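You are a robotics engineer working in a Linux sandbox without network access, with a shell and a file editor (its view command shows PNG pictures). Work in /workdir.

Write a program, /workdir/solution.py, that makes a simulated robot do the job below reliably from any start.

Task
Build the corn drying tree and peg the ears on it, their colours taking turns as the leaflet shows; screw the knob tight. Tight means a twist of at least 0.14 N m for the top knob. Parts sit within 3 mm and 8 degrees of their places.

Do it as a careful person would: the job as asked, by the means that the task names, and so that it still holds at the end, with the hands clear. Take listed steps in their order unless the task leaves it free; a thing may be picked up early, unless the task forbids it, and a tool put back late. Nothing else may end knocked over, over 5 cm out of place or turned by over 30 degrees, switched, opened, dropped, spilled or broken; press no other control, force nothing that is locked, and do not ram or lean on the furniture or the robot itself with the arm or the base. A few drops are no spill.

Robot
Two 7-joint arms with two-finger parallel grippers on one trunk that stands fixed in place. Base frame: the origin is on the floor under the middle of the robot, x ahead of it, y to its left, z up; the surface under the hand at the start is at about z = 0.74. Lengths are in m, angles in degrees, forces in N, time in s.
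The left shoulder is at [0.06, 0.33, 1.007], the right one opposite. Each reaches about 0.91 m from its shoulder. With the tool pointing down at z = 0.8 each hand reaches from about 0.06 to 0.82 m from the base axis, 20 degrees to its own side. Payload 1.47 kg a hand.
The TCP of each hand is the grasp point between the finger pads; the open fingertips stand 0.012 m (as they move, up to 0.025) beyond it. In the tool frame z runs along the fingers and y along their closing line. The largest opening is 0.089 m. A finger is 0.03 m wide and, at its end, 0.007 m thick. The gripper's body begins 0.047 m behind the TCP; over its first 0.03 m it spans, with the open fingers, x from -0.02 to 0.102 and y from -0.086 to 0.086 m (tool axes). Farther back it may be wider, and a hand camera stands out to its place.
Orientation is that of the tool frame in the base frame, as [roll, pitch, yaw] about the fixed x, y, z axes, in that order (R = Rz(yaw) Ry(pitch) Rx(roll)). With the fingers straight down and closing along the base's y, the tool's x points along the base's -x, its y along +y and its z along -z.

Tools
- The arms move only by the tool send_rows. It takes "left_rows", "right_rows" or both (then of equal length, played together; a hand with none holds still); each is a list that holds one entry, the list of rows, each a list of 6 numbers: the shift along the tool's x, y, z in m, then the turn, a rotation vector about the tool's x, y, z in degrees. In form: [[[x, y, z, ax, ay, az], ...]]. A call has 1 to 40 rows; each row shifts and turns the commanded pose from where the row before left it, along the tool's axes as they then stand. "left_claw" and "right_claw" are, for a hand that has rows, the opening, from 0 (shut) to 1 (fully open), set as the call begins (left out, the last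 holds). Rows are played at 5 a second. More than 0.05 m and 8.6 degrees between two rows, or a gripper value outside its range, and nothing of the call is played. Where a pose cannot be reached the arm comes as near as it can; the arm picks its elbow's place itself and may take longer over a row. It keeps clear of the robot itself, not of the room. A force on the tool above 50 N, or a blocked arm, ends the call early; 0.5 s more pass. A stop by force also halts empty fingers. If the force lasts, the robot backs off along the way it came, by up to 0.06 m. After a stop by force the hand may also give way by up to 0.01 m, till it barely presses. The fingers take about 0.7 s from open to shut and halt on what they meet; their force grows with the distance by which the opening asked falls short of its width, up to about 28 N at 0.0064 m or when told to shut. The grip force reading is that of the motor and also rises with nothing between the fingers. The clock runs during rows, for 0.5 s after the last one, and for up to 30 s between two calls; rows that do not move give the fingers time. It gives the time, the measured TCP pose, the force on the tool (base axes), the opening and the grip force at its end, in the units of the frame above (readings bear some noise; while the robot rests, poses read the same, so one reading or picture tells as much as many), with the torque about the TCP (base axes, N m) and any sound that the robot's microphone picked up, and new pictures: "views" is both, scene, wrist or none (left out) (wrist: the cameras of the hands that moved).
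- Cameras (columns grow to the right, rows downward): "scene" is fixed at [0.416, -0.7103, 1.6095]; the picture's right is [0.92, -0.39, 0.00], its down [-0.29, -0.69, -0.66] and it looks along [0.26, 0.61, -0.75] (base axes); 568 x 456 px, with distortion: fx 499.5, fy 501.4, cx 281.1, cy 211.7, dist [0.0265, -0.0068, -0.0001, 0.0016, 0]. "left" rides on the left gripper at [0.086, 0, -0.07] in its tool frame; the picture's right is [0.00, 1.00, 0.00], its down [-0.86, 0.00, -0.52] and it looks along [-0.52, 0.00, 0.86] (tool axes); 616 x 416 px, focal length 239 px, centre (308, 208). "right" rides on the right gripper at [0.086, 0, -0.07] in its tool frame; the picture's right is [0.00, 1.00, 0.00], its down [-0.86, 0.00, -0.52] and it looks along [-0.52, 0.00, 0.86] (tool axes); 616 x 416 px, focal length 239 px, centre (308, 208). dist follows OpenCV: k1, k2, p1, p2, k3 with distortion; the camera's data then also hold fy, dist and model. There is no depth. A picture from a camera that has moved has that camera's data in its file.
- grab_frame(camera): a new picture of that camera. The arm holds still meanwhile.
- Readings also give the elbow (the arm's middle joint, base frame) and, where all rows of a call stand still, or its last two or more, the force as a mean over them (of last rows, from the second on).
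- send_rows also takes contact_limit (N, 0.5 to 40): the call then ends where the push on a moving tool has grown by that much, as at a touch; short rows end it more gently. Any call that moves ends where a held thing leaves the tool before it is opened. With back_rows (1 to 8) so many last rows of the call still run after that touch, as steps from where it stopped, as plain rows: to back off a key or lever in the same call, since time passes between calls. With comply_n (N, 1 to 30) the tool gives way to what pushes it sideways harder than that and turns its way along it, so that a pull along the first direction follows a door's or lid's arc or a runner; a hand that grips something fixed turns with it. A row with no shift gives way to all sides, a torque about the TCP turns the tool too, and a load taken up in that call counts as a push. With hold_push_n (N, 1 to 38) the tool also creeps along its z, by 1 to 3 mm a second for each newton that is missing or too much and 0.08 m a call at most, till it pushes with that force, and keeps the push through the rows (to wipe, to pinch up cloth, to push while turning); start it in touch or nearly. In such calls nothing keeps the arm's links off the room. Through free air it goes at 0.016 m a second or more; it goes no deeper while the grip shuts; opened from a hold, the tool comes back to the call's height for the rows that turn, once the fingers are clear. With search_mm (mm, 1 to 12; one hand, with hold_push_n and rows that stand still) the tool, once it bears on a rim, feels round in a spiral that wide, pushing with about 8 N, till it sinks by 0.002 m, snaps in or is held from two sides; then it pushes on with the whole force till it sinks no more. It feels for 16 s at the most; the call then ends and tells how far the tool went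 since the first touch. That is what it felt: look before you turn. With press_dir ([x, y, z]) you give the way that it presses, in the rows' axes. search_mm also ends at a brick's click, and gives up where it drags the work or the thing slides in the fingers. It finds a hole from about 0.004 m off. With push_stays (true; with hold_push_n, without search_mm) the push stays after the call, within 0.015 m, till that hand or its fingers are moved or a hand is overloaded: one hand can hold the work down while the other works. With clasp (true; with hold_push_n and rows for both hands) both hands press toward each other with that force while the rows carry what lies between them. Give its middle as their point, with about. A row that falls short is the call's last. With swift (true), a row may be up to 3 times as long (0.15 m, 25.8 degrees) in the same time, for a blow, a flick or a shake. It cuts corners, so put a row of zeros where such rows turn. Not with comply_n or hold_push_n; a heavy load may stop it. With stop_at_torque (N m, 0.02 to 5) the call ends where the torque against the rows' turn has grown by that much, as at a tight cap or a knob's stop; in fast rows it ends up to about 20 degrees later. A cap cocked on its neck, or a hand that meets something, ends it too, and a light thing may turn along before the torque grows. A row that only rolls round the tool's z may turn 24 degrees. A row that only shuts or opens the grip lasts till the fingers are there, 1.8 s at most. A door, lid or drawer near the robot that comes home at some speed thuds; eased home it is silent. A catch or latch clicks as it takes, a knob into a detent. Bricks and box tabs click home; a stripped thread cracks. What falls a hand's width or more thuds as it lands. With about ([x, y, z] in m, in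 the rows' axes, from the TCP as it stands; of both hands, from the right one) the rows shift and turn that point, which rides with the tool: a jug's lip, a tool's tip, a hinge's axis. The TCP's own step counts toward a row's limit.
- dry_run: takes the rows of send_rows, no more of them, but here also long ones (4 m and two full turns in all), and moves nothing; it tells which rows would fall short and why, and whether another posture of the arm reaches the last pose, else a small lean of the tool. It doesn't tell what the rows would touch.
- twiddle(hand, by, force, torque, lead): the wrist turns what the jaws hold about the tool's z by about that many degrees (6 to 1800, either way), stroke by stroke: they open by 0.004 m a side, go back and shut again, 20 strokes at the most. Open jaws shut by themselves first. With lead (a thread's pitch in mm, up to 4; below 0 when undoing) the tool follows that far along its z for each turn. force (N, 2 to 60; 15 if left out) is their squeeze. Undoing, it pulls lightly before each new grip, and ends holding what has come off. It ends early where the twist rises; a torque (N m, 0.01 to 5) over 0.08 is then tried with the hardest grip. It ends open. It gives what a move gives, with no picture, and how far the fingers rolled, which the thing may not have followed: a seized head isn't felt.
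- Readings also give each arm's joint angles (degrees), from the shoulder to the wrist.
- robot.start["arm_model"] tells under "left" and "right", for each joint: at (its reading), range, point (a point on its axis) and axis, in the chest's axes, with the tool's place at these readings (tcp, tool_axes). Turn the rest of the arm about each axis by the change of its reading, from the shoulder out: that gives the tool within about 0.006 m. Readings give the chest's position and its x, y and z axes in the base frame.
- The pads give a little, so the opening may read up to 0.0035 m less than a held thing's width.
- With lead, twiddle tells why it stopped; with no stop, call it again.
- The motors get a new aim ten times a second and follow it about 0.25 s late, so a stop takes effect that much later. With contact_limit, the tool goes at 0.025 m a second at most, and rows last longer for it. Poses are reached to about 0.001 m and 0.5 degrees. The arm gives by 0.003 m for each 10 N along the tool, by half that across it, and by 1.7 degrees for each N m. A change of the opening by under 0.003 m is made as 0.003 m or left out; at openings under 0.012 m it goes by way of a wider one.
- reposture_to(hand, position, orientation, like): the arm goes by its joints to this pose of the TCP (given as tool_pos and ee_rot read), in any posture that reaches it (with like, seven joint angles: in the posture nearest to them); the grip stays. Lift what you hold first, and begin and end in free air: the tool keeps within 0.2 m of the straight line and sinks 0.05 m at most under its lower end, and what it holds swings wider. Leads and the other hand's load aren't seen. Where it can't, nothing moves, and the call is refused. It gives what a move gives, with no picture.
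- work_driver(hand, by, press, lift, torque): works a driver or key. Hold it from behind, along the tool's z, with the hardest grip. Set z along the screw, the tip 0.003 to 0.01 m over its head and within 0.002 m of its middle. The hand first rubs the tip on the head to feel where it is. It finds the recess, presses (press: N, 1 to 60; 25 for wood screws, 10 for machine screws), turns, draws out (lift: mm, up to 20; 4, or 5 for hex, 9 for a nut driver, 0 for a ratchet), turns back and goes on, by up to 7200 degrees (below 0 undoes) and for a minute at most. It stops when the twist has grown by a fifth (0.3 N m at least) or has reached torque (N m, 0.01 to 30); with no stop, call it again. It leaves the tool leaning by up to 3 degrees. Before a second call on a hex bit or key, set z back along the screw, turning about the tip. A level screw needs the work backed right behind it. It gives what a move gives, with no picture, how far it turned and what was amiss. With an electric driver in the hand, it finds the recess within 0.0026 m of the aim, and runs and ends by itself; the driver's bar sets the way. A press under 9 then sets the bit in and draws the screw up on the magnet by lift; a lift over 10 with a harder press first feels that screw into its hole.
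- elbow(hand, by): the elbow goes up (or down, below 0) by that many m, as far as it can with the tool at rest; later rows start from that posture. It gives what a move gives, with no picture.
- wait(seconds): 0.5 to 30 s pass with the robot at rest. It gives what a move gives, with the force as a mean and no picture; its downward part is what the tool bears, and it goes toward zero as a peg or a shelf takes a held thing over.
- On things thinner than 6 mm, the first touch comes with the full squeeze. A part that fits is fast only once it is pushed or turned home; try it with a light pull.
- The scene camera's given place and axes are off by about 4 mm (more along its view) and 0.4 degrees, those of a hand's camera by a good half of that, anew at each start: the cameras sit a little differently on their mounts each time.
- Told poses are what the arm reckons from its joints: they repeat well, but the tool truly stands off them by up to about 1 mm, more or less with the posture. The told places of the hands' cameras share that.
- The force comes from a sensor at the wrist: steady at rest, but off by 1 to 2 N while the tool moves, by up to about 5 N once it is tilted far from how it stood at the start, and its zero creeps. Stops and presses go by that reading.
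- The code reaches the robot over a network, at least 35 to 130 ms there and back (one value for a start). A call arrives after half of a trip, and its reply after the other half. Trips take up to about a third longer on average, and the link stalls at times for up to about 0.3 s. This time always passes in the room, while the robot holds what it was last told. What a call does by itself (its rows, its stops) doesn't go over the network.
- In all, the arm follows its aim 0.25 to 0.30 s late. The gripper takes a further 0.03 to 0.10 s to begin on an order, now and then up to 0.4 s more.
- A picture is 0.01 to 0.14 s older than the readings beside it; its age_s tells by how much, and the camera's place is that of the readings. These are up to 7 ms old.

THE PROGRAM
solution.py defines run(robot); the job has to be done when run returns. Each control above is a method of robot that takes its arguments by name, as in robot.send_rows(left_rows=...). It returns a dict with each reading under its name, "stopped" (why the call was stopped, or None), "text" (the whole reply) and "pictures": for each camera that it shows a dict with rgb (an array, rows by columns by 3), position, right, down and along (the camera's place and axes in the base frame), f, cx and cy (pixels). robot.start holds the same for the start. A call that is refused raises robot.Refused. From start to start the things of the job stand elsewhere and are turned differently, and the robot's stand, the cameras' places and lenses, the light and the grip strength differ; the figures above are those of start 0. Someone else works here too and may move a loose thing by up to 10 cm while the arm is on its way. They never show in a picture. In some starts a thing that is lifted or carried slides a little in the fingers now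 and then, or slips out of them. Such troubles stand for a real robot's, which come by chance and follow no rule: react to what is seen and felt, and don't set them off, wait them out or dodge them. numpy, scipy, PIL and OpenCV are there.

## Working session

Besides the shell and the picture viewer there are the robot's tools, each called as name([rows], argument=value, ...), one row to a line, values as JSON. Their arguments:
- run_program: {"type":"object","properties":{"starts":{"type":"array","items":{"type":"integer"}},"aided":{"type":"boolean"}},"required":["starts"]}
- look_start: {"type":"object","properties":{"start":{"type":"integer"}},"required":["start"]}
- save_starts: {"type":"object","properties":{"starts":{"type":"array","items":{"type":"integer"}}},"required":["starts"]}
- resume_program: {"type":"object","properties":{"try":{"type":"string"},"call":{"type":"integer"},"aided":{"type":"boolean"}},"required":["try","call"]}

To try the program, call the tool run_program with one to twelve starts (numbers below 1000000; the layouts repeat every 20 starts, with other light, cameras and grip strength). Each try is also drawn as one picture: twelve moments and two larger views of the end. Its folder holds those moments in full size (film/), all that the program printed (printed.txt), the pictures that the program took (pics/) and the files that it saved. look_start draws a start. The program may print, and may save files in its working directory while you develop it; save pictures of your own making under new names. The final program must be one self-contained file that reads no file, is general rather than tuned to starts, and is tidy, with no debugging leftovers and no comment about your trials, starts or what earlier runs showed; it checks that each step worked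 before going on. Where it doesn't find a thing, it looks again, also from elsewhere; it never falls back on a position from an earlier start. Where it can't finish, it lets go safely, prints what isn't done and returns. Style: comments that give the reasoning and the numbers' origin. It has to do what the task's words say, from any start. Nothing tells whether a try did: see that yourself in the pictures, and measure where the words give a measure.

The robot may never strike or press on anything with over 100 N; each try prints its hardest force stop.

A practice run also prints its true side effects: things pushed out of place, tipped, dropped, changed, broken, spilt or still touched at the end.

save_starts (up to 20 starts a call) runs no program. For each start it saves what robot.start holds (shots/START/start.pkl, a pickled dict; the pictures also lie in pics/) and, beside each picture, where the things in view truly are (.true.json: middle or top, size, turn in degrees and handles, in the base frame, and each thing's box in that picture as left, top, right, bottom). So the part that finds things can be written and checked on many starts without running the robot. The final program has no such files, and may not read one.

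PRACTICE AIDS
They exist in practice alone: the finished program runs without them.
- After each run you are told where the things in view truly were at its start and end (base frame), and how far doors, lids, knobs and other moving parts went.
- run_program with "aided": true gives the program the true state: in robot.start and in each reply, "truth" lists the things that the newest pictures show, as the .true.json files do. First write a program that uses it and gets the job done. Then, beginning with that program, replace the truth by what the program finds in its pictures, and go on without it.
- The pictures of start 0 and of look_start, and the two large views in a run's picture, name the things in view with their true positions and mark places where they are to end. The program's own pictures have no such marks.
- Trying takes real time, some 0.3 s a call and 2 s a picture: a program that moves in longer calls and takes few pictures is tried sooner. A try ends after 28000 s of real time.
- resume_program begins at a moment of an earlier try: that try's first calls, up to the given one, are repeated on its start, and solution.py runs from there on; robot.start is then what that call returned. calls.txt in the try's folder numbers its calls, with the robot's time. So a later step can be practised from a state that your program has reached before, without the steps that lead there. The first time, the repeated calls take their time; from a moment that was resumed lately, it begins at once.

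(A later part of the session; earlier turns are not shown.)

```bash
cd /workdir && cat src/10_head.py src/60_scene.py
```

```text
"""Builds the corn drying tree and pegs the ears on it, in the leaflet's order.

Leaflet: foot, short spacer, large wheel, 4 yellow and 4 red ears in turn, long
spacer, small wheel, washer, knob, 3 purple and 3 cream ears in turn.

One hand works at a time, whichever has the easier reach. Things are found by laying
their known outlines over the hand cameras' pictures. Each is looked at again just
before it is taken, in the fingers, and after it is let go, and is felt into its
seat. After any mishap the whole table is looked over afresh.
Lengths are in m and angles in degrees, in the base frame unless said otherwise.
"""
import itertools
from collections import Counter
from dataclasses import dataclass, field, replace
from functools import cached_property, partial

import cv2
import numpy as np
from scipy.spatial import KDTree
from scipy.spatial.transform import Rotation

MM = 0.001
UP = np.array([0.0, 0.0, 1.0])

# ---------------------------------------------------------------------------
# The kit. Sizes are measured from calibrated hand camera pictures.
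# ---------------------------------------------------------------------------
TABLE = 0.74                    # from the robot's description
TRAY, RIM = 4 * MM, 10 * MM     # a tray's floor and its rim over the table
# Turned shapes as (height, radius) in mm. A wheel's entry is its hub.
PROFILES = {kind: np.array(points) * MM for kind, points in {
    "ear": [(0, 11.8), (3, 13.3), (8, 14.6), (14, 15.1), (22, 15.25), (32, 14.9),
            (42, 13.8), (50, 12.2), (57, 9.8), (63.5, 6.2)],
    "short spacer": [(0, 12.8), (20, 12.8)],
    "long spacer": [(0, 12.75), (60, 12.75)],
    "washer": [(0, 11.7), (10, 11.7)],
    "knob": [(0, 8.2), (8.5, 14.6), (19.5, 14.6), (24.2, 10)],
    "large wheel": [(0, 16), (26, 16)],
    "small wheel": [(0, 16), (26, 16)],
    "foot": [(0, 85), (8, 85)],
    "rod": [(17, 3.9), (171, 3.9), (174, 2.6)],
    "peg": [(0, 3), (16, 3), (20, 1.2)],
}.items()}
WHEELS = {"large wheel": (8, 98 * MM), "small wheel": (6, 58 * MM)}  # pegs, their circle
BORE_RADIUS = 4.5 * MM         # under a chamfer 1 mm deep
PAD_HEIGHT, PAD_RADIUS, PEG_LENGTH, SPOKE_HALF_WIDTH = 8 * MM, 11 * MM, 20 * MM, 3.6 * MM
# Each part's underside over the table once stacked: the foot rises to 17 mm at
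# the rod, and the parts' heights add up from there.
SEATS = {"short spacer": 17 * MM, "large wheel": 37 * MM, "long spacer": 63 * MM,
         "small wheel": 123 * MM, "washer": 149 * MM, "knob": 159 * MM}
ROD_TOP = TABLE + 174 * MM
THREAD_PITCH = 1.25             # mm, that of an M8 rod
THREAD_LENGTH = 7.5 * MM        # the knob stands so far over its seat before it is turned
UPRIGHT = 25.0                  # a thing that leans more than this has fallen over
EAR_COLOURS = {"large wheel": ("yellow", "red"), "small wheel": ("purple", "cream")}
# Tones as (lightness, redness, yellowness), see View: that of the table's wood, and
# each thing's difference from it with the spread that light and shade give it.
WOOD_TONE = np.array([4.96, 0.64, 0.64], np.float32)
TONES = {"red ear": ((-0.7, 0.83, -0.25), (0.5, 0.35, 0.2)),
         "yellow ear": ((-0.15, 0.08, 0.83), (0.5, 0.18, 0.3)),
         "purple ear": ((-0.85, -0.17, -0.92), (0.5, 0.2, 0.24)),
         "cream ear": ((0.0, -0.34, -0.14), (0.5, 0.12, 0.12)),
         "short spacer": ((-0.6, -0.1, -0.24), (0.5, 0.15, 0.14)),
         "long spacer": ((-0.7, -0.08, -0.2), (0.5, 0.15, 0.14)),
         "lying spacer": ((-0.45, 0.04, -0.16), (0.3, 0.16, 0.14)),     # its side is lit
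         "washer": ((-0.1, -0.15, 0.6), (0.7, 0.28, 0.42)),
         "knob": ((-0.7, -0.48, -0.51), (0.5, 0.12, 0.12)),
         "foot": ((-0.55, -0.46, -0.52), (0.5, 0.12, 0.12)),
         "large wheel": ((0.1, -0.12, -0.05), (0.6, 0.15, 0.15)),
         "small wheel": ((0.1, -0.12, -0.05), (0.6, 0.15, 0.15))}
SEEN = 0.33                     # support from which a match counts; chance gives about 0.2
FOUND = 0.5                     # share of a thing's edges that a true fit finds at the least

# ---------------------------------------------------------------------------
# The hand, in the tool frame (from the robot's description and its pictures).
# ---------------------------------------------------------------------------
FULL_OPENING = 0.0888
CAMERA_PLACE = np.array([0.0858, 0.0, -0.0707])
CAMERA_AXES = np.array([[0, 1, 0], [-0.856, 0, -0.517], [-0.517, 0, 0.856]]).T


class Trouble(Exception):
    """A step did not work out; it may be tried again after a fresh look."""


def unit(vector):
    return vector / np.maximum(np.linalg.norm(vector, axis=-1, keepdims=True), 1e-12)


def level(angle):
    """Level unit vector(s) at the given angle(s) from the base's x."""
    angle = np.radians(angle)
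    return np.stack([np.cos(angle), np.sin(angle), np.zeros_like(angle)], axis=-1)


def bearing(vector):
    return float(np.degrees(np.arctan2(vector[1], vector[0])))


def wrap(angle, period=360.0):
    return (angle + period / 2) % period - period / 2


def turn(rotation_vector):
    return Rotation.from_rotvec(rotation_vector, degrees=True).as_matrix()


def at_height(point, z):
    return np.array([point[0], point[1], z])


def apart(a, b):
    """Distance seen from above."""
    return float(np.hypot(a[0] - b[0], a[1] - b[1]))


def grid(centre, radius, step):
    """Points that cover a level disc."""
    steps = np.arange(-(radius // step), radius // step + 1) * step
    offsets = np.stack(np.meshgrid(steps, steps, [0.0]), axis=-1).reshape(-1, 3)
    return centre + offsets[np.linalg.norm(offsets, axis=1) <= radius]


def ring(centre, axis, radius, count):
    first = unit(np.cross(axis, [0.3, 0.9, 0.1]))
    angles = np.arange(count) * 2 * np.pi / count
    return centre + radius * (np.outer(np.cos(angles), first)
                              + np.outer(np.sin(angles), np.cross(axis, first)))


def tool_axes(heading, tilt):
    """Tool frame with a level closing line. The camera stands out toward `heading`;
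    a positive `tilt` points the fingers that way and brings the camera over them."""
    ahead, (cosine, sine, _) = level(heading), level(tilt)
    return np.array([cosine * ahead + sine * UP, level(heading - 90), sine * ahead - cosine * UP]).T


def finger_advance(opening):
    """The fingers swing on 55 mm links, so they stand farther out as they close."""
    sideways = 35.5 * MM - (FULL_OPENING - opening) / 2
    return np.sqrt((55 * MM) ** 2 - sideways ** 2) - 42 * MM


def finger_drop(tilt):
    """Lowest finger corner under the TCP: tips 25 mm beyond it, 30 mm wide."""
    tilt = np.radians(tilt)
    return 25 * MM * np.cos(tilt) + 15 * MM * abs(np.sin(tilt))


def least_height(tilt, floor):
    """The lowest that the TCP may go with the fingers over the floor, and with the
    camera and the box on the hand's back (see hand_boxes) over the trays' rims."""
    cosine, sine, _ = level(tilt)
    body_drop = max(-113 * sine - 56 * cosine, 62 * sine - 72 * cosine) * MM
    return max(floor + finger_drop(tilt), TABLE + 15 * MM + body_drop)


def hand_boxes(opening):
    """The hand as boxes [box, low or high, xyz]; the first two are the fingers."""
    y, z = opening / 2 / MM, finger_advance(opening) / MM
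    paired = [((-15.5, y, z - 30), (15.5, y + 9, z + 12)),      # finger
              ((-19, y - 1, -55), (19, y + 14, z - 29)),        # its pivot
              ((-8, y + 14, -55), (8, y + 24, z - 33)),         # outer link, as steps
              ((-8, y + 24, -60), (8, y + 35, z - 40)),
              ((-8, y + 35, -80), (8, y + 50, z - 47))]
    boxes = []
    for low, high in paired:
        boxes += [(low, high), ((low[0], -high[1], low[2]), (high[0], -low[1], high[2]))]
    boxes += [((-28, -54, -150), (28, 54, -46)),                # housing
              ((-62, -20, -135), (-28, 20, -72)),               # box on its back
              ((70, -18, -102), (113, 18, -56)),                # camera
              ((28, -8, -150), (80, 8, -88)),                   # camera strut
              ((-50, -50, -190), (50, 50, -150)),               # force sensor
              ((-65, -65, -310), (65, 65, -190))]               # wrist
    return np.array(boxes) * MM


@dataclass(eq=False)
class Thing:
    """A part and its pose: `base` is the middle of its underside, `axis` its own up."""
    kind: str
    base: np.ndarray
    axis: np.ndarray = field(default_factory=UP.copy)
    yaw: float = 0.0            # bearing of a wheel's first spoke
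    colour: str = ""            # of an ear
    score: float = 0.0          # how well the pictures bear it out, 0 to 1

    @property
    def name(self):
        return f"{self.colour} {self.kind}".strip()

    @property
    def height(self):
        return PROFILES[self.kind][-1, 0]

    @property
    def radius(self):
        return PROFILES[self.kind][:, 1].max()

    @property
    def middle(self):
        return self.base + self.axis * self.height / 2

    @property
    def lean(self):
        return float(np.degrees(np.arccos(np.clip(self.axis[2], -1, 1))))

    @property
    def lying(self):
        return UPRIGHT < self.lean < 180 - UPRIGHT

    @property
    def extent(self):
        """Heights of its lowest and its highest point."""
        cosine, sine, _ = level(self.lean)
        half = self.radius * sine + self.height / 2 * abs(cosine)
        return self.middle[2] - half, self.middle[2] + half

    def laid(self, direction, lean=90):
        """This standing thing, tipped over in the same place."""
        tipped = self.moved(np.zeros(3), turn(lean * level(direction + 90)), self.middle)
        return tipped.moved((self.base[2] - tipped.extent[0]) * UP)

    def reversed(self):
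        return replace(self, axis=-self.axis, base=self.base + self.height * self.axis)

    def spokes(self):
        """A wheel's spoke directions."""
        count = WHEELS[self.kind][0]
        flat = level(self.yaw + np.arange(count) * 360 / count)
        return unit(flat - np.outer(flat @ self.axis, self.axis))

    def pads(self):
        """Where ears stand on a wheel."""
        return self.base + PAD_HEIGHT * self.axis + WHEELS[self.kind][1] * self.spokes()

    def moved(self, shift, rotation=np.eye(3), about=None):
        about = self.base if about is None else about
        return replace(self, base=about + shift + rotation @ (self.base - about),
                       axis=rotation @ self.axis, yaw=bearing(rotation @ level(self.yaw)))

    @cached_property
    def surface(self):
        """Points on the thing, for keeping the hand clear of it."""
        heights, radii = PROFILES[self.kind].T
        if self.lean > UPRIGHT:
            along = np.linspace(heights[0], heights[-1], 2 + int(self.height / (9 * MM)))
        else:       # what lies under the widest ring is out of harm's way
            along = heights[np.flatnonzero(radii == radii.max())[-1]:]
        rings = [(self.base + height * self.axis, np.interp(height, heights, radii))
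                 for height in along]
        if self.kind == "foot":
            rings.append((self.base + SEATS["short spacer"] * UP, self.radius / 2))
        if self.kind in WHEELS:
            for pad, spoke in zip(self.pads(), self.spokes()):
                rings += [(pad, PAD_RADIUS), (pad + PEG_LENGTH * self.axis, 3 * MM)]
                rings += [(pad - inward * spoke, SPOKE_HALF_WIDTH)
                          for inward in np.arange(22 * MM, WHEELS[self.kind][1] - 20 * MM, 15 * MM)]
        return np.vstack([ring(centre, self.axis, radius, 4 + int(radius / (1.8 * MM)))
                          for centre, radius in rings])


# ---------------------------------------------------------------------------
# What is known of the tree and the table
# ---------------------------------------------------------------------------
# The leaflet's steps as (part, None) or (wheel, peg). The large wheel is loose while
# it is filled and tips under a one-sided load, so its ears go on in opposite pairs.
STEPS = [("short spacer", None), ("large wheel", None),
         *(("large wheel", peg) for peg in (0, 4, 2, 6, 1, 5, 3, 7)),
         ("long spacer", None), ("small wheel", None), ("washer", None), ("knob", None),
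         *(("small wheel", peg) for peg in (0, 2, 4, 1, 3, 5))]
MIDDLE, SEARCH_RADIUS = np.array([0.6, 0.0, TABLE]), 0.7    # all that the arms can reach
SEARCH_STEP = 2.5 * MM          # under 2 pixels, seen from a viewpoint


def name_of(step):
    kind, peg = step
    return kind if peg is None else f"{EAR_COLOURS[kind][peg % 2]} ear"


class Tree:
    """The foot, and what has been put on it."""

    def __init__(self, foot):
        self.foot, self.wheels, self.done = foot, {}, []
        self.knob_gap = THREAD_LENGTH

    def target(self, step):
        kind, peg = step
        if peg is not None:
            wheel = self.target((kind, None)).seat
            colour = EAR_COLOURS[kind][peg % 2]
            return Target(Thing("ear", wheel.pads()[peg], wheel.axis, colour=colour), PEG_LENGTH)
        height = TABLE + SEATS[kind] + self.knob_gap * (kind == "knob")
        seat = Thing(kind, at_height(self.foot.base, height),
                     yaw=self.wheels.get("large wheel", self.foot).yaw)
        return Target(self.wheels.get(kind, seat), ROD_TOP - height)

    def stacked(self):
        return [self.target(step).seat for step in self.done]

    def things(self):
        return [self.foot, replace(self.foot, kind="rod"), *self.stacked()]

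    def riders(self, wheel):
        """The ears and bare pegs of a wheel in that pose."""
        return [Thing("ear", pad, wheel.axis, colour=EAR_COLOURS[wheel.kind][peg % 2])
                if (wheel.kind, peg) in self.done else Thing("peg", pad, wheel.axis)
                for peg, pad in enumerate(wheel.pads())]

    def shift_to(self, place):
        shift = at_height(place - self.foot.base, 0)
        self.foot = self.foot.moved(shift)
        self.wheels = {kind: wheel.moved(shift) for kind, wheel in self.wheels.items()}

    def track(self, views, others):
        """Refits the tree by its top wheel or its foot; False if it isn't there."""
        if not self.wheels:
            fit = settle(self.foot, views, [*others, *self.stacked()], shift=(3, 3, 0))
        else:
            wheel = list(self.wheels.values())[-1]
            wheel = replace(wheel, base=at_height(wheel.base, TABLE + SEATS[wheel.kind]))
            fit = settle(wheel, views, [*others, *self.things()], self.riders(wheel),
                         shift=(1.5, 1.5, 0.3), lean=2, reaches=(7, 5, 3, 2, 2))
        if fit.score < FOUND:
            return False
        self.shift_to(fit.middle)
        if self.wheels:
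            self.wheels[fit.kind] = fit
        return True

    def locate(self, views, others):
        """Like `track`, but also finds a tree that someone has moved or turned."""
        views = [view for view in views if view.overlooks(self.foot.base)] or views
        if self.track(views, others):
            return True
        spots = grid(self.foot.base, 0.16, SEARCH_STEP)
        for foot in find(resting("foot"), views, spots, others)[:1]:
            self.shift_to(foot.base)
        masks = [sight_of(self.foot, view, others) for view in views]

        def rating(wheel, spin):
            wheel = replace(wheel, yaw=wheel.yaw + spin)
            ears = [rider for rider in self.riders(wheel) if rider.kind == "ear"]
            return sum(support(thing, views, masks)[0] for thing in (wheel, *ears)) - abs(spin) / 2000

        for kind, wheel in self.wheels.items():
            _, spin = max((rating(wheel, spin), spin) for spin in range(-180, 180, 3))
            self.wheels[kind] = replace(wheel, yaw=wheel.yaw + spin)
        return self.track(views, others)

    def confirm(self, step, views):
        """Counts the step as done if the pictures show its thing in its seat."""
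        seat, others = self.target(step).seat, self.stacked()
        views = [view for view in views if view.overlooks(seat.base)] or views
        if seat.kind in WHEELS:
            masks = [sight_of(seat, view, others) for view in views]
            seat = max((replace(seat, yaw=model.yaw) for model in resting(seat.kind)),
                       key=lambda wheel: support(wheel, views, masks)[0])
        fit = settle(seat, views, others, shift=(1.5, 1.5, 1), lean=2)
        if borne_out(fit, views, others) and np.linalg.norm(fit.middle - seat.middle) < 4 * MM:
            self.done.append(step)
            if seat.kind in WHEELS:
                self.wheels[seat.kind] = fit
        return step in self.done

    def find_knob(self, view):
        """Finds how far down its thread the knob is."""
        home = Thing("knob", at_height(self.foot.base, TABLE + SEATS["knob"]))
        knob = best(settle(home.moved(gap * UP), [view], shift=(0.7, 0.7, 2), reaches=(4, 3, 2, 2))
                    for gap in np.linspace(0, THREAD_LENGTH, 4))
        if not borne_out(knob, [view], []):
            raise Trouble("the knob is not seen on the rod")
        self.knob_gap = knob.base[2] - home.base[2]
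        return knob


class Table:
    """The table's top, what stands around it, and the things still loose on it."""

    def __init__(self):
        self.loose = []
        self.spots = grid(MIDDLE, SEARCH_RADIUS, SEARCH_STEP)   # where things are looked for
        self.scenery = np.zeros((0, 3))
        self.covered = None         # the spots that are not bare wood, but for the foot's
        self.homes = []             # flat places on the trays

    def find_edges(self, views):
        """The top ends where the wood does: at its front edge, and at the wall on the left."""
        spots = grid(MIDDLE, SEARCH_RADIUS, SEARCH_STEP)
        wood, seen = wood_votes(views, [view.clear for view in views], spots)
        top = spots[wood > 0.3 * seen]
        if len(top) < 1000:
            return
        front = np.percentile(top[:, 0], 3) - 25 * MM   # specks of the floor look like wood too
        wall = np.percentile(top[:, 1], 99.7)
        self.spots = spots[(spots[:, 0] > front) & (spots[:, 1] < wall)]
        if seen[spots[:, 1] > wall + 30 * MM].any():
            self.scenery = np.array([(x, wall, TABLE + 0.3) for x in np.arange(0.2, 1, 0.02)])

    def take_stock(self, views, tree, handled):
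        """Lists the loose things; returns whether all are there. `handled` names the
        thing that the last mishap was with."""
        def first(things, counts):
            return [thing for name, count in counts.items()
                    for thing in [thing for thing in things if thing.name == name][:count]]

        wanted = Counter(name_of(step) for step in STEPS if step not in tree.done)
        matches = []
        for fallen in (False, True):    # what isn't clearly seen standing may have fallen
            clear = [match for match in matches if match.score > 0.5]
            doubtful = wanted - Counter(match.name for match in clear)
            for name in doubtful:
                matches += find(resting(name, fallen), views, self.spots, tree.things() + clear)
            matches = distinct(matches)
        others = tree.things() + first(matches, wanted)
        fits = {examine(match, views, without(others, match), match.name == handled): match
                for match in first(matches, wanted + doubtful + doubtful)}
        ranked = sorted(fits, key=lambda fit: -fit.score - fits[fit].score)
        self.loose = first([fit for fit in ranked if fit.score > FOUND], wanted)
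        return len(self.loose) == wanted.total()

    def chart(self, views, foot):
        """Notes what stays where it is: the trays and the leaflet."""
        spots = grid(MIDDLE, SEARCH_RADIUS, 5 * MM)
        wood, seen = wood_votes(views, [view.clear for view in views], spots)
        beside_foot = np.hypot(*(spots - foot.base).T[:2]) > foot.radius + 9 * MM
        covered = spots[(wood <= 0.3 * seen) & beside_foot]
        self.covered = KDTree(covered[:, :2])
        self.homes = [thing for thing in self.loose if thing.kind != "ear"]
        wheels = [thing.base for thing in self.homes if thing.kind in WHEELS]
        for x, y, _ in sorted(wheels, key=lambda base: base[0])[-1:]:
            # The leaflet leans back on its stand, from 0.12 m behind the farther wheel on.
            leaflet = np.array([(x + 0.11 + rise / 2, y + aside, TABLE + rise)
                                for rise in np.arange(0.02, 0.25, 0.03)
                                for aside in np.arange(-0.24, 0.34, 0.03)])
            # Whatever lies to the right of the wheels' tray is no part of the kit.
            clutter = covered[(covered[:, 1] < y - 0.18) & (covered[:, 0] > x - 0.2)][::11]
            self.scenery = np.vstack([self.scenery, leaflet, clutter + 50 * MM * UP])
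            self.spots = self.spots[(self.spots[:, 0] < x + 0.15) | (self.spots[:, 1] > y + 0.34)]

    def free_spots(self, thing, points):
        """Flat places to put the thing on, with room for the fingers around them."""
        if thing.kind in WHEELS:
            spots = [home.base for home in self.homes if home.kind == thing.kind]
        else:       # bare wood, and where parts have stood on the trays
            spots = [spot for spot in grid(MIDDLE, SEARCH_RADIUS, 30 * MM)
                     if self.covered.query(spot[:2])[0] > 40 * MM]
            for home in self.homes:
                spots += list(grid(home.base, 65 * MM * (home.kind in WHEELS), 30 * MM))
        room = KDTree(points[:, :2])
        return [spot for spot in spots if room.query(spot[:2])[0] > 42 * MM]
```

```bash
cd /workdir && cat src/20_view.py src/30_find.py
```

```text
# ---------------------------------------------------------------------------
# Pictures and outlines
# ---------------------------------------------------------------------------
# From red, green and blue. Hue is stressed: it parts things better than light does.
TO_TONES = np.array([[0.5, 2, 0], [0.5, -2, 1.5], [0, 0, -1.5]], np.float32)


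class View:
    """One hand camera picture. `mount` is the camera's offset from its given place
    in the tool frame, shared by all its pictures."""

    def __init__(self, picture, opening, mount):
        axes = np.array([picture["right"], picture["down"], picture["along"]]).T
        self.tool_axes = Rotation.from_matrix(axes @ CAMERA_AXES.T).as_matrix()
        self.tool_place = np.array(picture["position"]) - self.tool_axes @ CAMERA_PLACE
        self.opening, self.mount, self.focal = opening, mount, picture["f"]
        self.centre = np.array([picture["cx"], picture["cy"]]) - 0.5  # to pixel middles
        # Logarithms make tones alike in light and shade; the 16 keeps grain in the
        # dark from counting.
        self.light = cv2.GaussianBlur(np.asarray(picture["rgb"], np.float32), (0, 0), 0.7) + 16
        self.tones = np.log(self.light) @ TO_TONES
        self.clear = self._beside_hand()
        self.tones -= self._table_tone()
        self.grain = self._edge_directions()

    @property
    def eye(self):
        return self.from_tool(CAMERA_PLACE + self.mount)

    def project(self, points):
        local = (points - self.eye) @ (self.tool_axes @ CAMERA_AXES)
        return self.centre + self.focal * local[..., :2] / np.maximum(local[..., 2:], 5 * MM)

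    def overlooks(self, points):
        """Flatter than 40 degrees, things hide each other too much."""
        return unit(self.eye - points)[..., 2] > 0.64

    def from_tool(self, points):
        return self.tool_place + points @ self.tool_axes.T

    def _blank(self, mask, points, margin):
        hull = cv2.convexHull(self.project(points).round().astype(np.int32))
        cv2.fillConvexPoly(mask, hull, 0)
        cv2.polylines(mask, [hull], True, 0, 2 * margin)

    def _beside_hand(self):
        mask = np.zeros(self.tones.shape[:2], np.float32)
        mask[3:-3, 3:-3] = 1
        for low, high in hand_boxes(self.opening)[:11]:     # fingers, links, housing
            corners = np.array(list(itertools.product(*zip(low, high))))
            corners[:, 2] = np.maximum(corners[:, 2], -70 * MM)  # the rest is out of sight
            self._blank(mask, self.from_tool(corners), 2)
        return mask

    def _table_tone(self):
        """The wood serves as the reference for exposure and colour cast."""
        pixels = self.project(grid(np.array([0.6, 0, TABLE]), 0.6, 10 * MM))
        tones = sample(self.tones, pixels)[sample(self.clear, pixels) > 0.99]
        wood = tones[(np.abs(tones - WOOD_TONE)[:, 1:] < 0.25).all(axis=1)]
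        return np.median(wood, axis=0) if len(wood) > 30 else WOOD_TONE

    def _edge_directions(self):
        """Cosine and sine of twice each pixel's edge normal, fading out on faint edges."""
        across, down = (cv2.Sobel(self.tones, -1, dx, 1 - dx, scale=1 / 8) for dx in (1, 0))
        xx, yy, xy = (cv2.GaussianBlur((a * b).sum(axis=2), (0, 0), 0.8)
                      for a, b in ((across, across), (down, down), (across, down)))
        return np.dstack([xx - yy, 2 * xy]) / (xx + yy + 0.03 ** 2)[..., None]

    def clear_of(self, things):
        """1 where neither the hand nor one of the things is in the picture."""
        mask = self.clear.copy()
        for thing in things:
            self._blank(mask, contour(thing, self.eye, 32), 2)
        return mask


def sample(image, pixels):
    """Image values at pixel places of any shape; 0 outside the image."""
    flat = np.clip(pixels, -1e4, 1e4).astype(np.float32).reshape(-1, 2)
    padded = np.zeros((len(flat) // 256 + 1, 256, 2), np.float32)   # remap wants a 2-D map
    padded.reshape(-1, 2)[:len(flat)] = flat
    values = cv2.remap(image, padded, None, cv2.INTER_LINEAR)
    channels = image.shape[2:]
    return values.reshape(-1, *channels)[:len(flat)].reshape(*pixels.shape[:-1], *channels)


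def contour(thing, eye, count):
    """Evenly spread points on a turned shape that form its outline from `eye`."""
    heights, radii = PROFILES[thing.kind].T
    sight = eye - thing.base
    eye_height = sight @ thing.axis
    toward = sight - eye_height * thing.axis + [1e-7, 0, 0]
    eye_radius = np.linalg.norm(toward)
    toward /= eye_radius
    # On each cone of the profile the line of sight grazes at one angle round the
    # axis; between two cones the outline runs along their common rim.
    slopes = np.diff(radii) / np.diff(heights)
    grazing = (radii[:-1] + slopes * (eye_height - heights[:-1])) / eye_radius
    angles = np.r_[0.0 if eye_height > heights[0] else np.pi,
                   np.arccos(np.clip(grazing, -1, 1)),
                   np.pi if eye_height > heights[-1] else 0.0]
    arcs = np.linspace(angles[:-1], angles[1:], 17, axis=1).ravel()
    rims = np.repeat(np.arange(len(heights)), 17)
    on_outline = np.flatnonzero((arcs > 1e-6) & (arcs < np.pi - 1e-6))
    keep = slice(on_outline[0] - 1, on_outline[-1] + 2)
    arcs, rims = np.r_[arcs[keep], -arcs[keep][::-1]], np.r_[rims[keep], rims[keep][::-1]]
    points = (thing.base + np.outer(heights[rims], thing.axis)
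              + np.outer(radii[rims] * np.cos(arcs), toward)
              + np.outer(radii[rims] * np.sin(arcs), np.cross(thing.axis, toward)))
    run = np.r_[0, np.cumsum(np.linalg.norm(np.diff(unit(points - eye), axis=0), axis=1))]
    wanted = (np.arange(count) + 0.5) / count * run[-1]
    return np.column_stack([np.interp(wanted, run, column) for column in points.T])


def closed(points):
    """A closed line as rows of (point, direction)."""
    return np.stack([points, unit(np.roll(points, -1, 0) - np.roll(points, 1, 0))], axis=1)


def straight(start, end, count):
    points = np.linspace(start, end, count)
    return np.stack([points, np.broadcast_to(unit(points[-1] - points[0]), points.shape)], axis=1)


def wheel_edges(wheel):
    """Edges of the upper faces of a wheel's spokes and pads."""
    reach = WHEELS[wheel.kind][1]
    pad = closed(ring(np.array([reach, 0, PAD_HEIGHT]), UP, PAD_RADIUS, 20))
    pieces = [pad[pad[:, 0, 0] > reach - 0.85 * PAD_RADIUS]]
    for y in (-SPOKE_HALF_WIDTH, SPOKE_HALF_WIDTH):
        pieces.append(straight([20 * MM, y, PAD_HEIGHT], [reach - 13 * MM, y, PAD_HEIGHT],
                               round((reach - 33 * MM) / (4 * MM))))
    arm = np.vstack(pieces)
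    spokes = wheel.spokes()
    frames = np.stack([spokes, np.cross(wheel.axis, spokes),
                       np.broadcast_to(wheel.axis, spokes.shape)], axis=1)
    edges = (arm[None] @ frames[:, None]).reshape(-1, 2, 3)
    edges[:, 0] += wheel.base
    return edges


def finger_edges(view):
    """The fingers' straight outline edges (measured in mm with the jaws open)."""
    pieces = []
    for side in (1, -1):
        for start, end, count in (((11, 0, 10.4), (-11, 0, 10.4), 14),       # pad's end
                                  ((-14.3, 0, 6), (-14.3, 0, -22), 20),      # pad's far side
                                  ((15, 2.5, 10.5), (15, 6, 10.5), 8),       # tip
                                  ((15, 7.75, 7), (15, 7.75, -4), 12),       # back, thin part
                                  ((15, 8.7, -10), (15, 8.7, -26), 16)):     # back, thick part
            ends = np.array([start, end]) * MM + [0, view.opening / 2, finger_advance(view.opening)]
            pieces.append(straight(*view.from_tool(ends * [1, side, 1]), count))
    return np.vstack(pieces)


def edges_of(thing, view):
    """The edges by which a thing is placed exactly."""
    if thing.kind in WHEELS:
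        return wheel_edges(thing)
    if thing.kind == "foot":
        return np.vstack([closed(contour(thing, view.eye, 120)),
                          closed(contour(replace(thing, kind="rod"), view.eye, 60))])
    if thing.kind == "peg":
        return closed(contour(thing, view.eye, 20))
    lines = [closed(contour(thing, view.eye, 72))]
    for end, side in ((-1, thing), (0, thing.reversed())):
        face = side.base + side.height * side.axis
        if (view.eye - face) @ side.axis < 0:
            continue
        lines.append(closed(ring(face, side.axis, PROFILES[thing.kind][end, 1], 20)))
        if thing.kind not in ("ear", "knob"):   # a bore, and what shows of its far end
            lines.append(closed(ring(face - MM * side.axis, side.axis, BORE_RADIUS, 16)))
            far_end = closed(ring(side.base + MM * side.axis, side.axis, BORE_RADIUS, 32))
            rays = view.eye - far_end[:, 0]
            exits = far_end[:, 0] + rays * (side.height - MM) / (rays @ side.axis)[:, None]
            lines.append(far_end[np.linalg.norm(exits - face, axis=1) < BORE_RADIUS])
    return np.vstack(lines)


def to_pixels(view, edges):
    """Pixel places and unit normals of edge points."""
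    pixels = view.project(edges[..., 0, :])
    along = unit(view.project(edges[..., 0, :] + 0.1 * MM * edges[..., 1, :]) - pixels)
    return pixels, along[..., ::-1] * [1, -1]


def nearest_steps(view, pixels, normals, reach):
    """Offset (pixels) and height of the clearest tone step along each normal."""
    offsets = np.arange(-reach - 1.5, reach + 1.51, 0.5)
    light = sample(view.light, pixels[:, None] + normals[:, None] * offsets[:, None]) + 1
    # Ratios to the mean stand in for the logarithm, which draws a step to its dark side.
    tones = light / light.mean(axis=1, keepdims=True) @ TO_TONES
    steps, offsets = np.linalg.norm(tones[:, 4:] - tones[:, :-4], axis=2), offsets[3:-3]
    before, here, after = steps[:, :-2], steps[:, 1:-1], steps[:, 2:]
    peaks = here * (here >= before) * (here > after)
    best = np.argmax(peaks * np.exp(-0.5 * (offsets / reach) ** 2), axis=1)
    before, here, after, peak = (values[np.arange(len(best)), best]
                                 for values in (before, here, after, peaks))
    between = 0.25 * (before - after) / np.minimum(before - 2 * here + after, -1e-6)
    return offsets[best] + np.clip(between, -0.25, 0.25), peak


def refine(sightings, about, spread, reaches):
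    """Finds the small shift and turn about a point that lay model edges on tone steps.

    `sightings(shift, rotation)` lists (view, edges, mask); `spread` is the likely size
    of the shift's and the turn's parts; `reaches` are the search ranges in pixels,
    coarse to fine. Also returns how many edge points lie on a step, and are visible."""
    spread, scaled = np.asarray(spread, float), np.zeros(6)
    nudges = np.diag(0.01 * spread)[:, None]

    def motion():
        return (scaled * spread)[:3], turn((scaled * spread)[3:])

    for reach in reaches:
        found = []
        for view, edges, mask in sightings(*motion()):
            pixels, normals = to_pixels(view, edges)
            nudged = view.project(edges[:, 0] + nudges[..., :3]
                                  + np.cross(np.radians(nudges[..., 3:]), edges[:, 0] - about))
            found.append((((nudged - pixels) * normals).sum(axis=2).T / 0.01,
                          *nearest_steps(view, pixels, normals, reach), sample(mask, pixels) > 0.99))
        slopes, offsets, steps, visible = (np.concatenate(part) for part in zip(*found))
        trust = visible * np.clip(steps / 0.12 - 0.25, 0, 1)    # grain makes steps of 0.03
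        update = np.zeros(6)
        for _ in range(5):      # reweighted least squares, so that stray steps lose their say
            weights = trust / (1 + ((offsets - slopes @ update) / (0.3 * reach)) ** 2)
            update = np.linalg.solve(slopes.T * weights @ slopes + np.eye(6),
                                     slopes.T * weights @ offsets - scaled)
        scaled += update
    on_step = (trust > 0.25) & (np.abs(offsets - slopes @ update) < 1.0)
    return *motion(), np.array([on_step.sum(), visible.sum()])


# ---------------------------------------------------------------------------
# Finding things
# ---------------------------------------------------------------------------
def calibrate(view):
    """Finds how the camera sits on its mount, from the fingers' outlines."""
    everywhere = np.ones_like(view.clear)
    fingers = finger_edges(view)
    shifts = np.array(list(itertools.product(np.arange(-7, 8) * MM, repeat=3)))
    rough = shifts[np.argmax(edge_match(view, fingers, shifts, everywhere)[0])]
    fine, _, _ = refine(lambda shift, _: [(view, fingers + [rough + shift, 0 * UP], everywhere)],
                        view.tool_place, [3 * MM] * 3 + [0] * 3, (4, 3, 2, 2))
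    view.mount[:] = -(rough + fine) @ view.tool_axes


def hides(other, thing, eye):
    if other.kind in ("foot", "peg"):
        return False
    if thing.kind in WHEELS or thing.kind == "foot":    # flat and wide: all above hides it
        return other.middle[2] > thing.middle[2]
    return np.linalg.norm(other.middle - eye) < np.linalg.norm(thing.middle - eye) - 5 * MM


def sight_of(thing, view, others):
    """The part of the picture in which neither the hand nor others hide the thing."""
    return view.clear_of(other for other in others if hides(other, thing, view.eye))


def settle(thing, views, others=(), riders=(), shift=(3, 3, 2), lean=0.0, reaches=(5, 3, 2, 2)):
    """The thing's exact pose from a rough one, scored by the share of its edges that
    are found. `shift` (mm) and `lean` say how far off it may be. `others` may hide
    it; `riders` move with it and lend it their edges."""
    def fit(parts, views, spread, reaches):
        sights = [(part, view, sight_of(part, view, others)) for view in views for part in parts]
        return refine(lambda *motion: [(view, edges_of(part.moved(*motion, thing.middle), view), mask)
                                       for part, view, mask in sights], thing.middle, spread, reaches)

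    spin = 4.0 if thing.kind in WHEELS or thing.lean > UPRIGHT else 0.0
    parts = [thing, *riders]
    *motion, tally = fit(parts, views, [*np.multiply(shift, MM), lean, lean, spin], reaches)
    parts = [part.moved(*motion, thing.middle) for part in parts]
    if len(views) > 1:          # from afar, pictures disagree by a few mm: each gets some play
        tally = sum(fit(parts, [view], [MM, MM, 0, 0, 0, 0], (3, 2))[2] for view in views)
    return replace(parts[0], score=tally[0] / max(tally[1], 30))


def edge_match(view, edges, shifts, mask):
    """For each shift of the edges: how well the picture's edges run along them (1 at
    best, 0 by chance) times the share of them in sight, and that share."""
    x, y = to_pixels(view, edges)[1].T
    pixels = view.project(edges[:, 0] + shifts[:, None])
    visible = sample(mask, pixels)
    match = (sample(view.grain, pixels) * np.c_[x * x - y * y, 2 * x * y]).sum(axis=2)
    return (match * visible).mean(axis=1), visible.mean(axis=1)


def likeness(tones, thing):
    usual, spread = TONES["lying spacer" if thing.lying and "spacer" in thing.kind else thing.name]
    return np.exp(-0.5 * (((tones - np.float32(usual)) / np.float32(spread)) ** 2).sum(axis=-1))


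def support(thing, views, masks, shifts=np.zeros((1, 3)), alike_enough=0.45):
    """How well the outline bears out the thing at each shift, 0 to 1; marked down where
    the colour is not alike enough."""
    sums = np.zeros((4, len(shifts)))
    for view, mask in zip(views, masks):
        if len(views) == 1 or view.overlooks(thing.middle):
            sums[:2] += edge_match(view, edges_of(thing, view), shifts, mask)
            inside = thing.middle + 0.6 * (contour(thing, view.eye, 12) - thing.middle)
            pixels = view.project(inside + shifts[:, None])
            alike, visible = likeness(sample(view.tones, pixels), thing), sample(mask, pixels)
            sums[2:] += (alike * visible).mean(axis=1), visible.mean(axis=1)
    outline, colour = sums[::2] / np.maximum(sums[1::2], 0.7)   # a glimpse is no proof
    return outline * np.where(colour >= alike_enough, 1, colour / 0.45)


def borne_out(fit, views, others):
    """Whether a thing that was expected there is there. Close by, the hand shades it and
    brass mirrors what is around, so colour only serves to tell the ears apart."""
    masks = [sight_of(fit, view, others) for view in views]
    return (fit.score > FOUND
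            and support(fit, views, masks, alike_enough=0.08 * (fit.kind == "ear"))[0] > SEEN)


def follow(thing, view):
    """Where a thing has got to between the pads, along which it may slide and swivel."""
    def exactly(rough):
        return settle(rough, [view], shift=(1.5, 1.5, 1.5), lean=2, reaches=(4, 3, 2, 2))

    stayed = exactly(thing)
    if stayed.score > 0.8:
        return stayed
    steps = np.arange(-14, 25) * MM
    shifts = np.array([(x, 0, z) for x in steps[:29] for z in steps]) @ view.tool_axes.T
    turns = [angle * view.tool_axes[:, 1] for angle in np.arange(-30, 31, 2.5)]
    if thing.kind in WHEELS:    # the hub has twelve flats and may roll onto one
        turns = turns[9:-9] + [angle * thing.axis for angle in np.arange(-16, 17, 2)]
    poses = []
    for rotation in turns:
        turned = thing.moved(np.zeros(3), turn(rotation), thing.middle)
        match, seen = edge_match(view, edges_of(turned, view), shifts, view.clear)
        # Of equal matches, the one nearest to the last known pose is taken.
        scores = (match / np.maximum(seen, 0.6) - 5 * np.linalg.norm(shifts, axis=1)
                  - np.linalg.norm(rotation) / 400)
        poses.append(replace(turned.moved(shifts[np.argmax(scores)]), score=scores.max()))
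    slid = exactly(best(poses))
    return slid if slid.score > stayed.score + 0.05 else stayed


def resting(name, fallen=False):
    """The ways a thing may rest, halfway between table and tray, its middle at x = y = 0.
    After a fall it may lie on its side, or have landed on a rim or the foot."""
    colour, kind = name.split() if name.endswith(" ear") else ("", name)
    thing = Thing(kind, UP * (TABLE + (0 if kind == "foot" else TRAY / 2)), colour=colour)
    standing = thing.moved(RIM * UP) if fallen else thing
    if kind in WHEELS:          # in turns that move the pads by 5 mm
        count, reach = WHEELS[kind]
        return [replace(standing, yaw=yaw) for yaw in np.arange(0, 360 / count, 0.3 / reach)]
    if not fallen:
        return [standing]
    ends_differ = kind in ("ear", "knob")
    return [standing, *[thing.reversed()] * (kind == "knob"),
            *(thing.laid(direction) for direction in range(0, 360 if ends_differ else 180, 15))]


def find(models, views, spots, others=()):
    """Sweeps the models over the spots of the table; returns the matches, best first."""
    model, spots = models[-1], spots * [1, 1, 0]
    centre = spots.mean(axis=0)
    masks = [sight_of(model.moved(centre), view, others) for view in views]
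    # Only spots that show the thing's colour in most pictures are worth a closer look.
    votes, voters = np.zeros((2, len(spots)))
    window = np.ones([1 + 2 * round(300 * model.radius)] * 2)
    for view, mask in zip(views, masks):
        alike = cv2.dilate(cv2.blur(likeness(view.tones, model), (3, 3)), window)
        pixels = view.project(spots + model.middle)
        voting = sample(cv2.dilate(mask, window), pixels) * view.overlooks(spots + model.middle)
        votes += voting * (sample(alike, pixels) > 0.4)
        voters += voting
    spots = spots[votes > 0.55 * voters]
    if model.kind in WHEELS:    # coloured like the table, so the hub's top narrows it down
        top = closed(ring(at_height(centre, model.base[2] + model.height), UP, model.radius, 16))
        match, seen = sum(np.array(edge_match(view, top, spots - centre, mask))
                          * view.overlooks(spots + model.middle)
                          for view, mask in zip(views, masks))
        spots = spots[np.argsort(-match / (seen + 0.5))[:200]]
    matches = []
    tiles = np.round(spots / (40 * MM))     # the outline hardly changes within a tile
    for tile in np.unique(tiles, axis=0):
        within = spots[(tiles == tile).all(axis=1)]
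        for model in models:
            placed, shifts = model.moved(within.mean(axis=0)), within - within.mean(axis=0)
            scores = support(placed, views, masks, shifts)
            matches += [replace(placed.moved(shifts[index]), score=scores[index])
                        for index in np.argsort(-scores)[:8] if scores[index] > SEEN]
    return distinct(matches)


def best(things):
    return max(things, key=lambda thing: thing.score)


def without(things, thing):
    return [other for other in things if other is not thing]


def distinct(things):
    """Of things that would take up the same room, keeps the best supported."""
    kept = []
    for thing in sorted(things, key=lambda thing: -thing.score):
        if all(apart(thing.middle, other.middle) > 0.85 * (thing.radius + other.radius)
               for other in kept):
            kept.append(thing)
    return kept


def wood_votes(views, masks, spots):
    """For each spot of the table: in how many pictures it shows wood, and shows at all."""
    votes = np.zeros((2, len(spots)))
    for view, mask in zip(views, masks):
        pixels = view.project(spots)
        voting = sample(mask, pixels) * (len(views) == 1 or view.overlooks(spots))
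        votes += voting * (np.abs(sample(view.tones, pixels)[:, 1:]) < 0.2).all(axis=1), voting
    return votes


def way_off_rim(thing, place, view):
    """The level direction in which the thing's floor, wood or tray, goes on at that place."""
    directions = level(np.arange(0, 360, 10))
    around = at_height(place, TABLE + RIM / 2) + 30 * MM * directions
    wood, seen = wood_votes([view], [view.clear_of([thing])], around)
    in_tray = not thing.lying and thing.extent[0] > TABLE + TRAY / 2
    return -unit((wood if in_tray else seen - wood) @ directions)


def nudged(thing, views, masks, radius):
    """The thing, shifted to where its outline fits best."""
    shifts = grid(np.zeros(3), radius, radius / 6)
    scores = support(thing, views, masks, shifts, alike_enough=0)
    return replace(thing.moved(shifts[np.argmax(scores)]), score=scores.max())


def place_exactly(thing, views, others):
    """Settles a loose thing. What shows around it tells whether it stands in a tray."""
    if thing.lean % 180 > 1 or thing.extent[0] > TABLE + TRAY + MM:
        # Only pictures from several sides tell how high it has come to rest.
        return settle(thing, views, others, shift=(3, 3, 4 if len(views) > 1 else 0.5), lean=5)
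    radius = WHEELS[thing.kind][1] + PAD_RADIUS if thing.kind in WHEELS else thing.radius
    around = ring(at_height(thing.base, TABLE + TRAY / 2), UP, radius + 3 * MM, 40)
    masks = [view.clear_of([thing]) * sight_of(thing, view, others) for view in views]
    wood, seen = wood_votes(views, masks, around).sum(axis=1)
    floor = TABLE if wood > 0.45 * seen else TABLE + TRAY
    return settle(thing.moved((floor - thing.extent[0]) * UP), views, others, shift=(3, 3, 0))


def examine(thing, views, others, may_have_fallen=False):
    """A loose thing's exact pose from a rough one. If it lies or may have fallen, the
    other ways that it could rest in are tried too."""
    views = [view for view in views if view.overlooks(thing.middle)] or views
    masks = [sight_of(thing, view, others) for view in views]
    fit = place_exactly(nudged(thing, views, masks, 6 * MM), views, others)
    if fit.score > 0.9 or not (may_have_fallen or thing.lying):
        return fit
    models = resting(thing.name) + resting(thing.name, fallen=True)
    if thing.kind in ("short spacer", "washer", "knob"):    # so squat that a rim can prop it up
        models += [models[0].laid(direction, 35) for direction in range(0, 360, 30)]
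    guesses = [nudged(model.moved(at_height(thing.middle, 0)), views, masks, 9 * MM)
               for model in models]
    rival = best(place_exactly(guess, views, others)
                 for guess in sorted(guesses, key=lambda guess: -guess.score)[:6])
    return rival if rival.score > fit.score + 0.06 else fit
```

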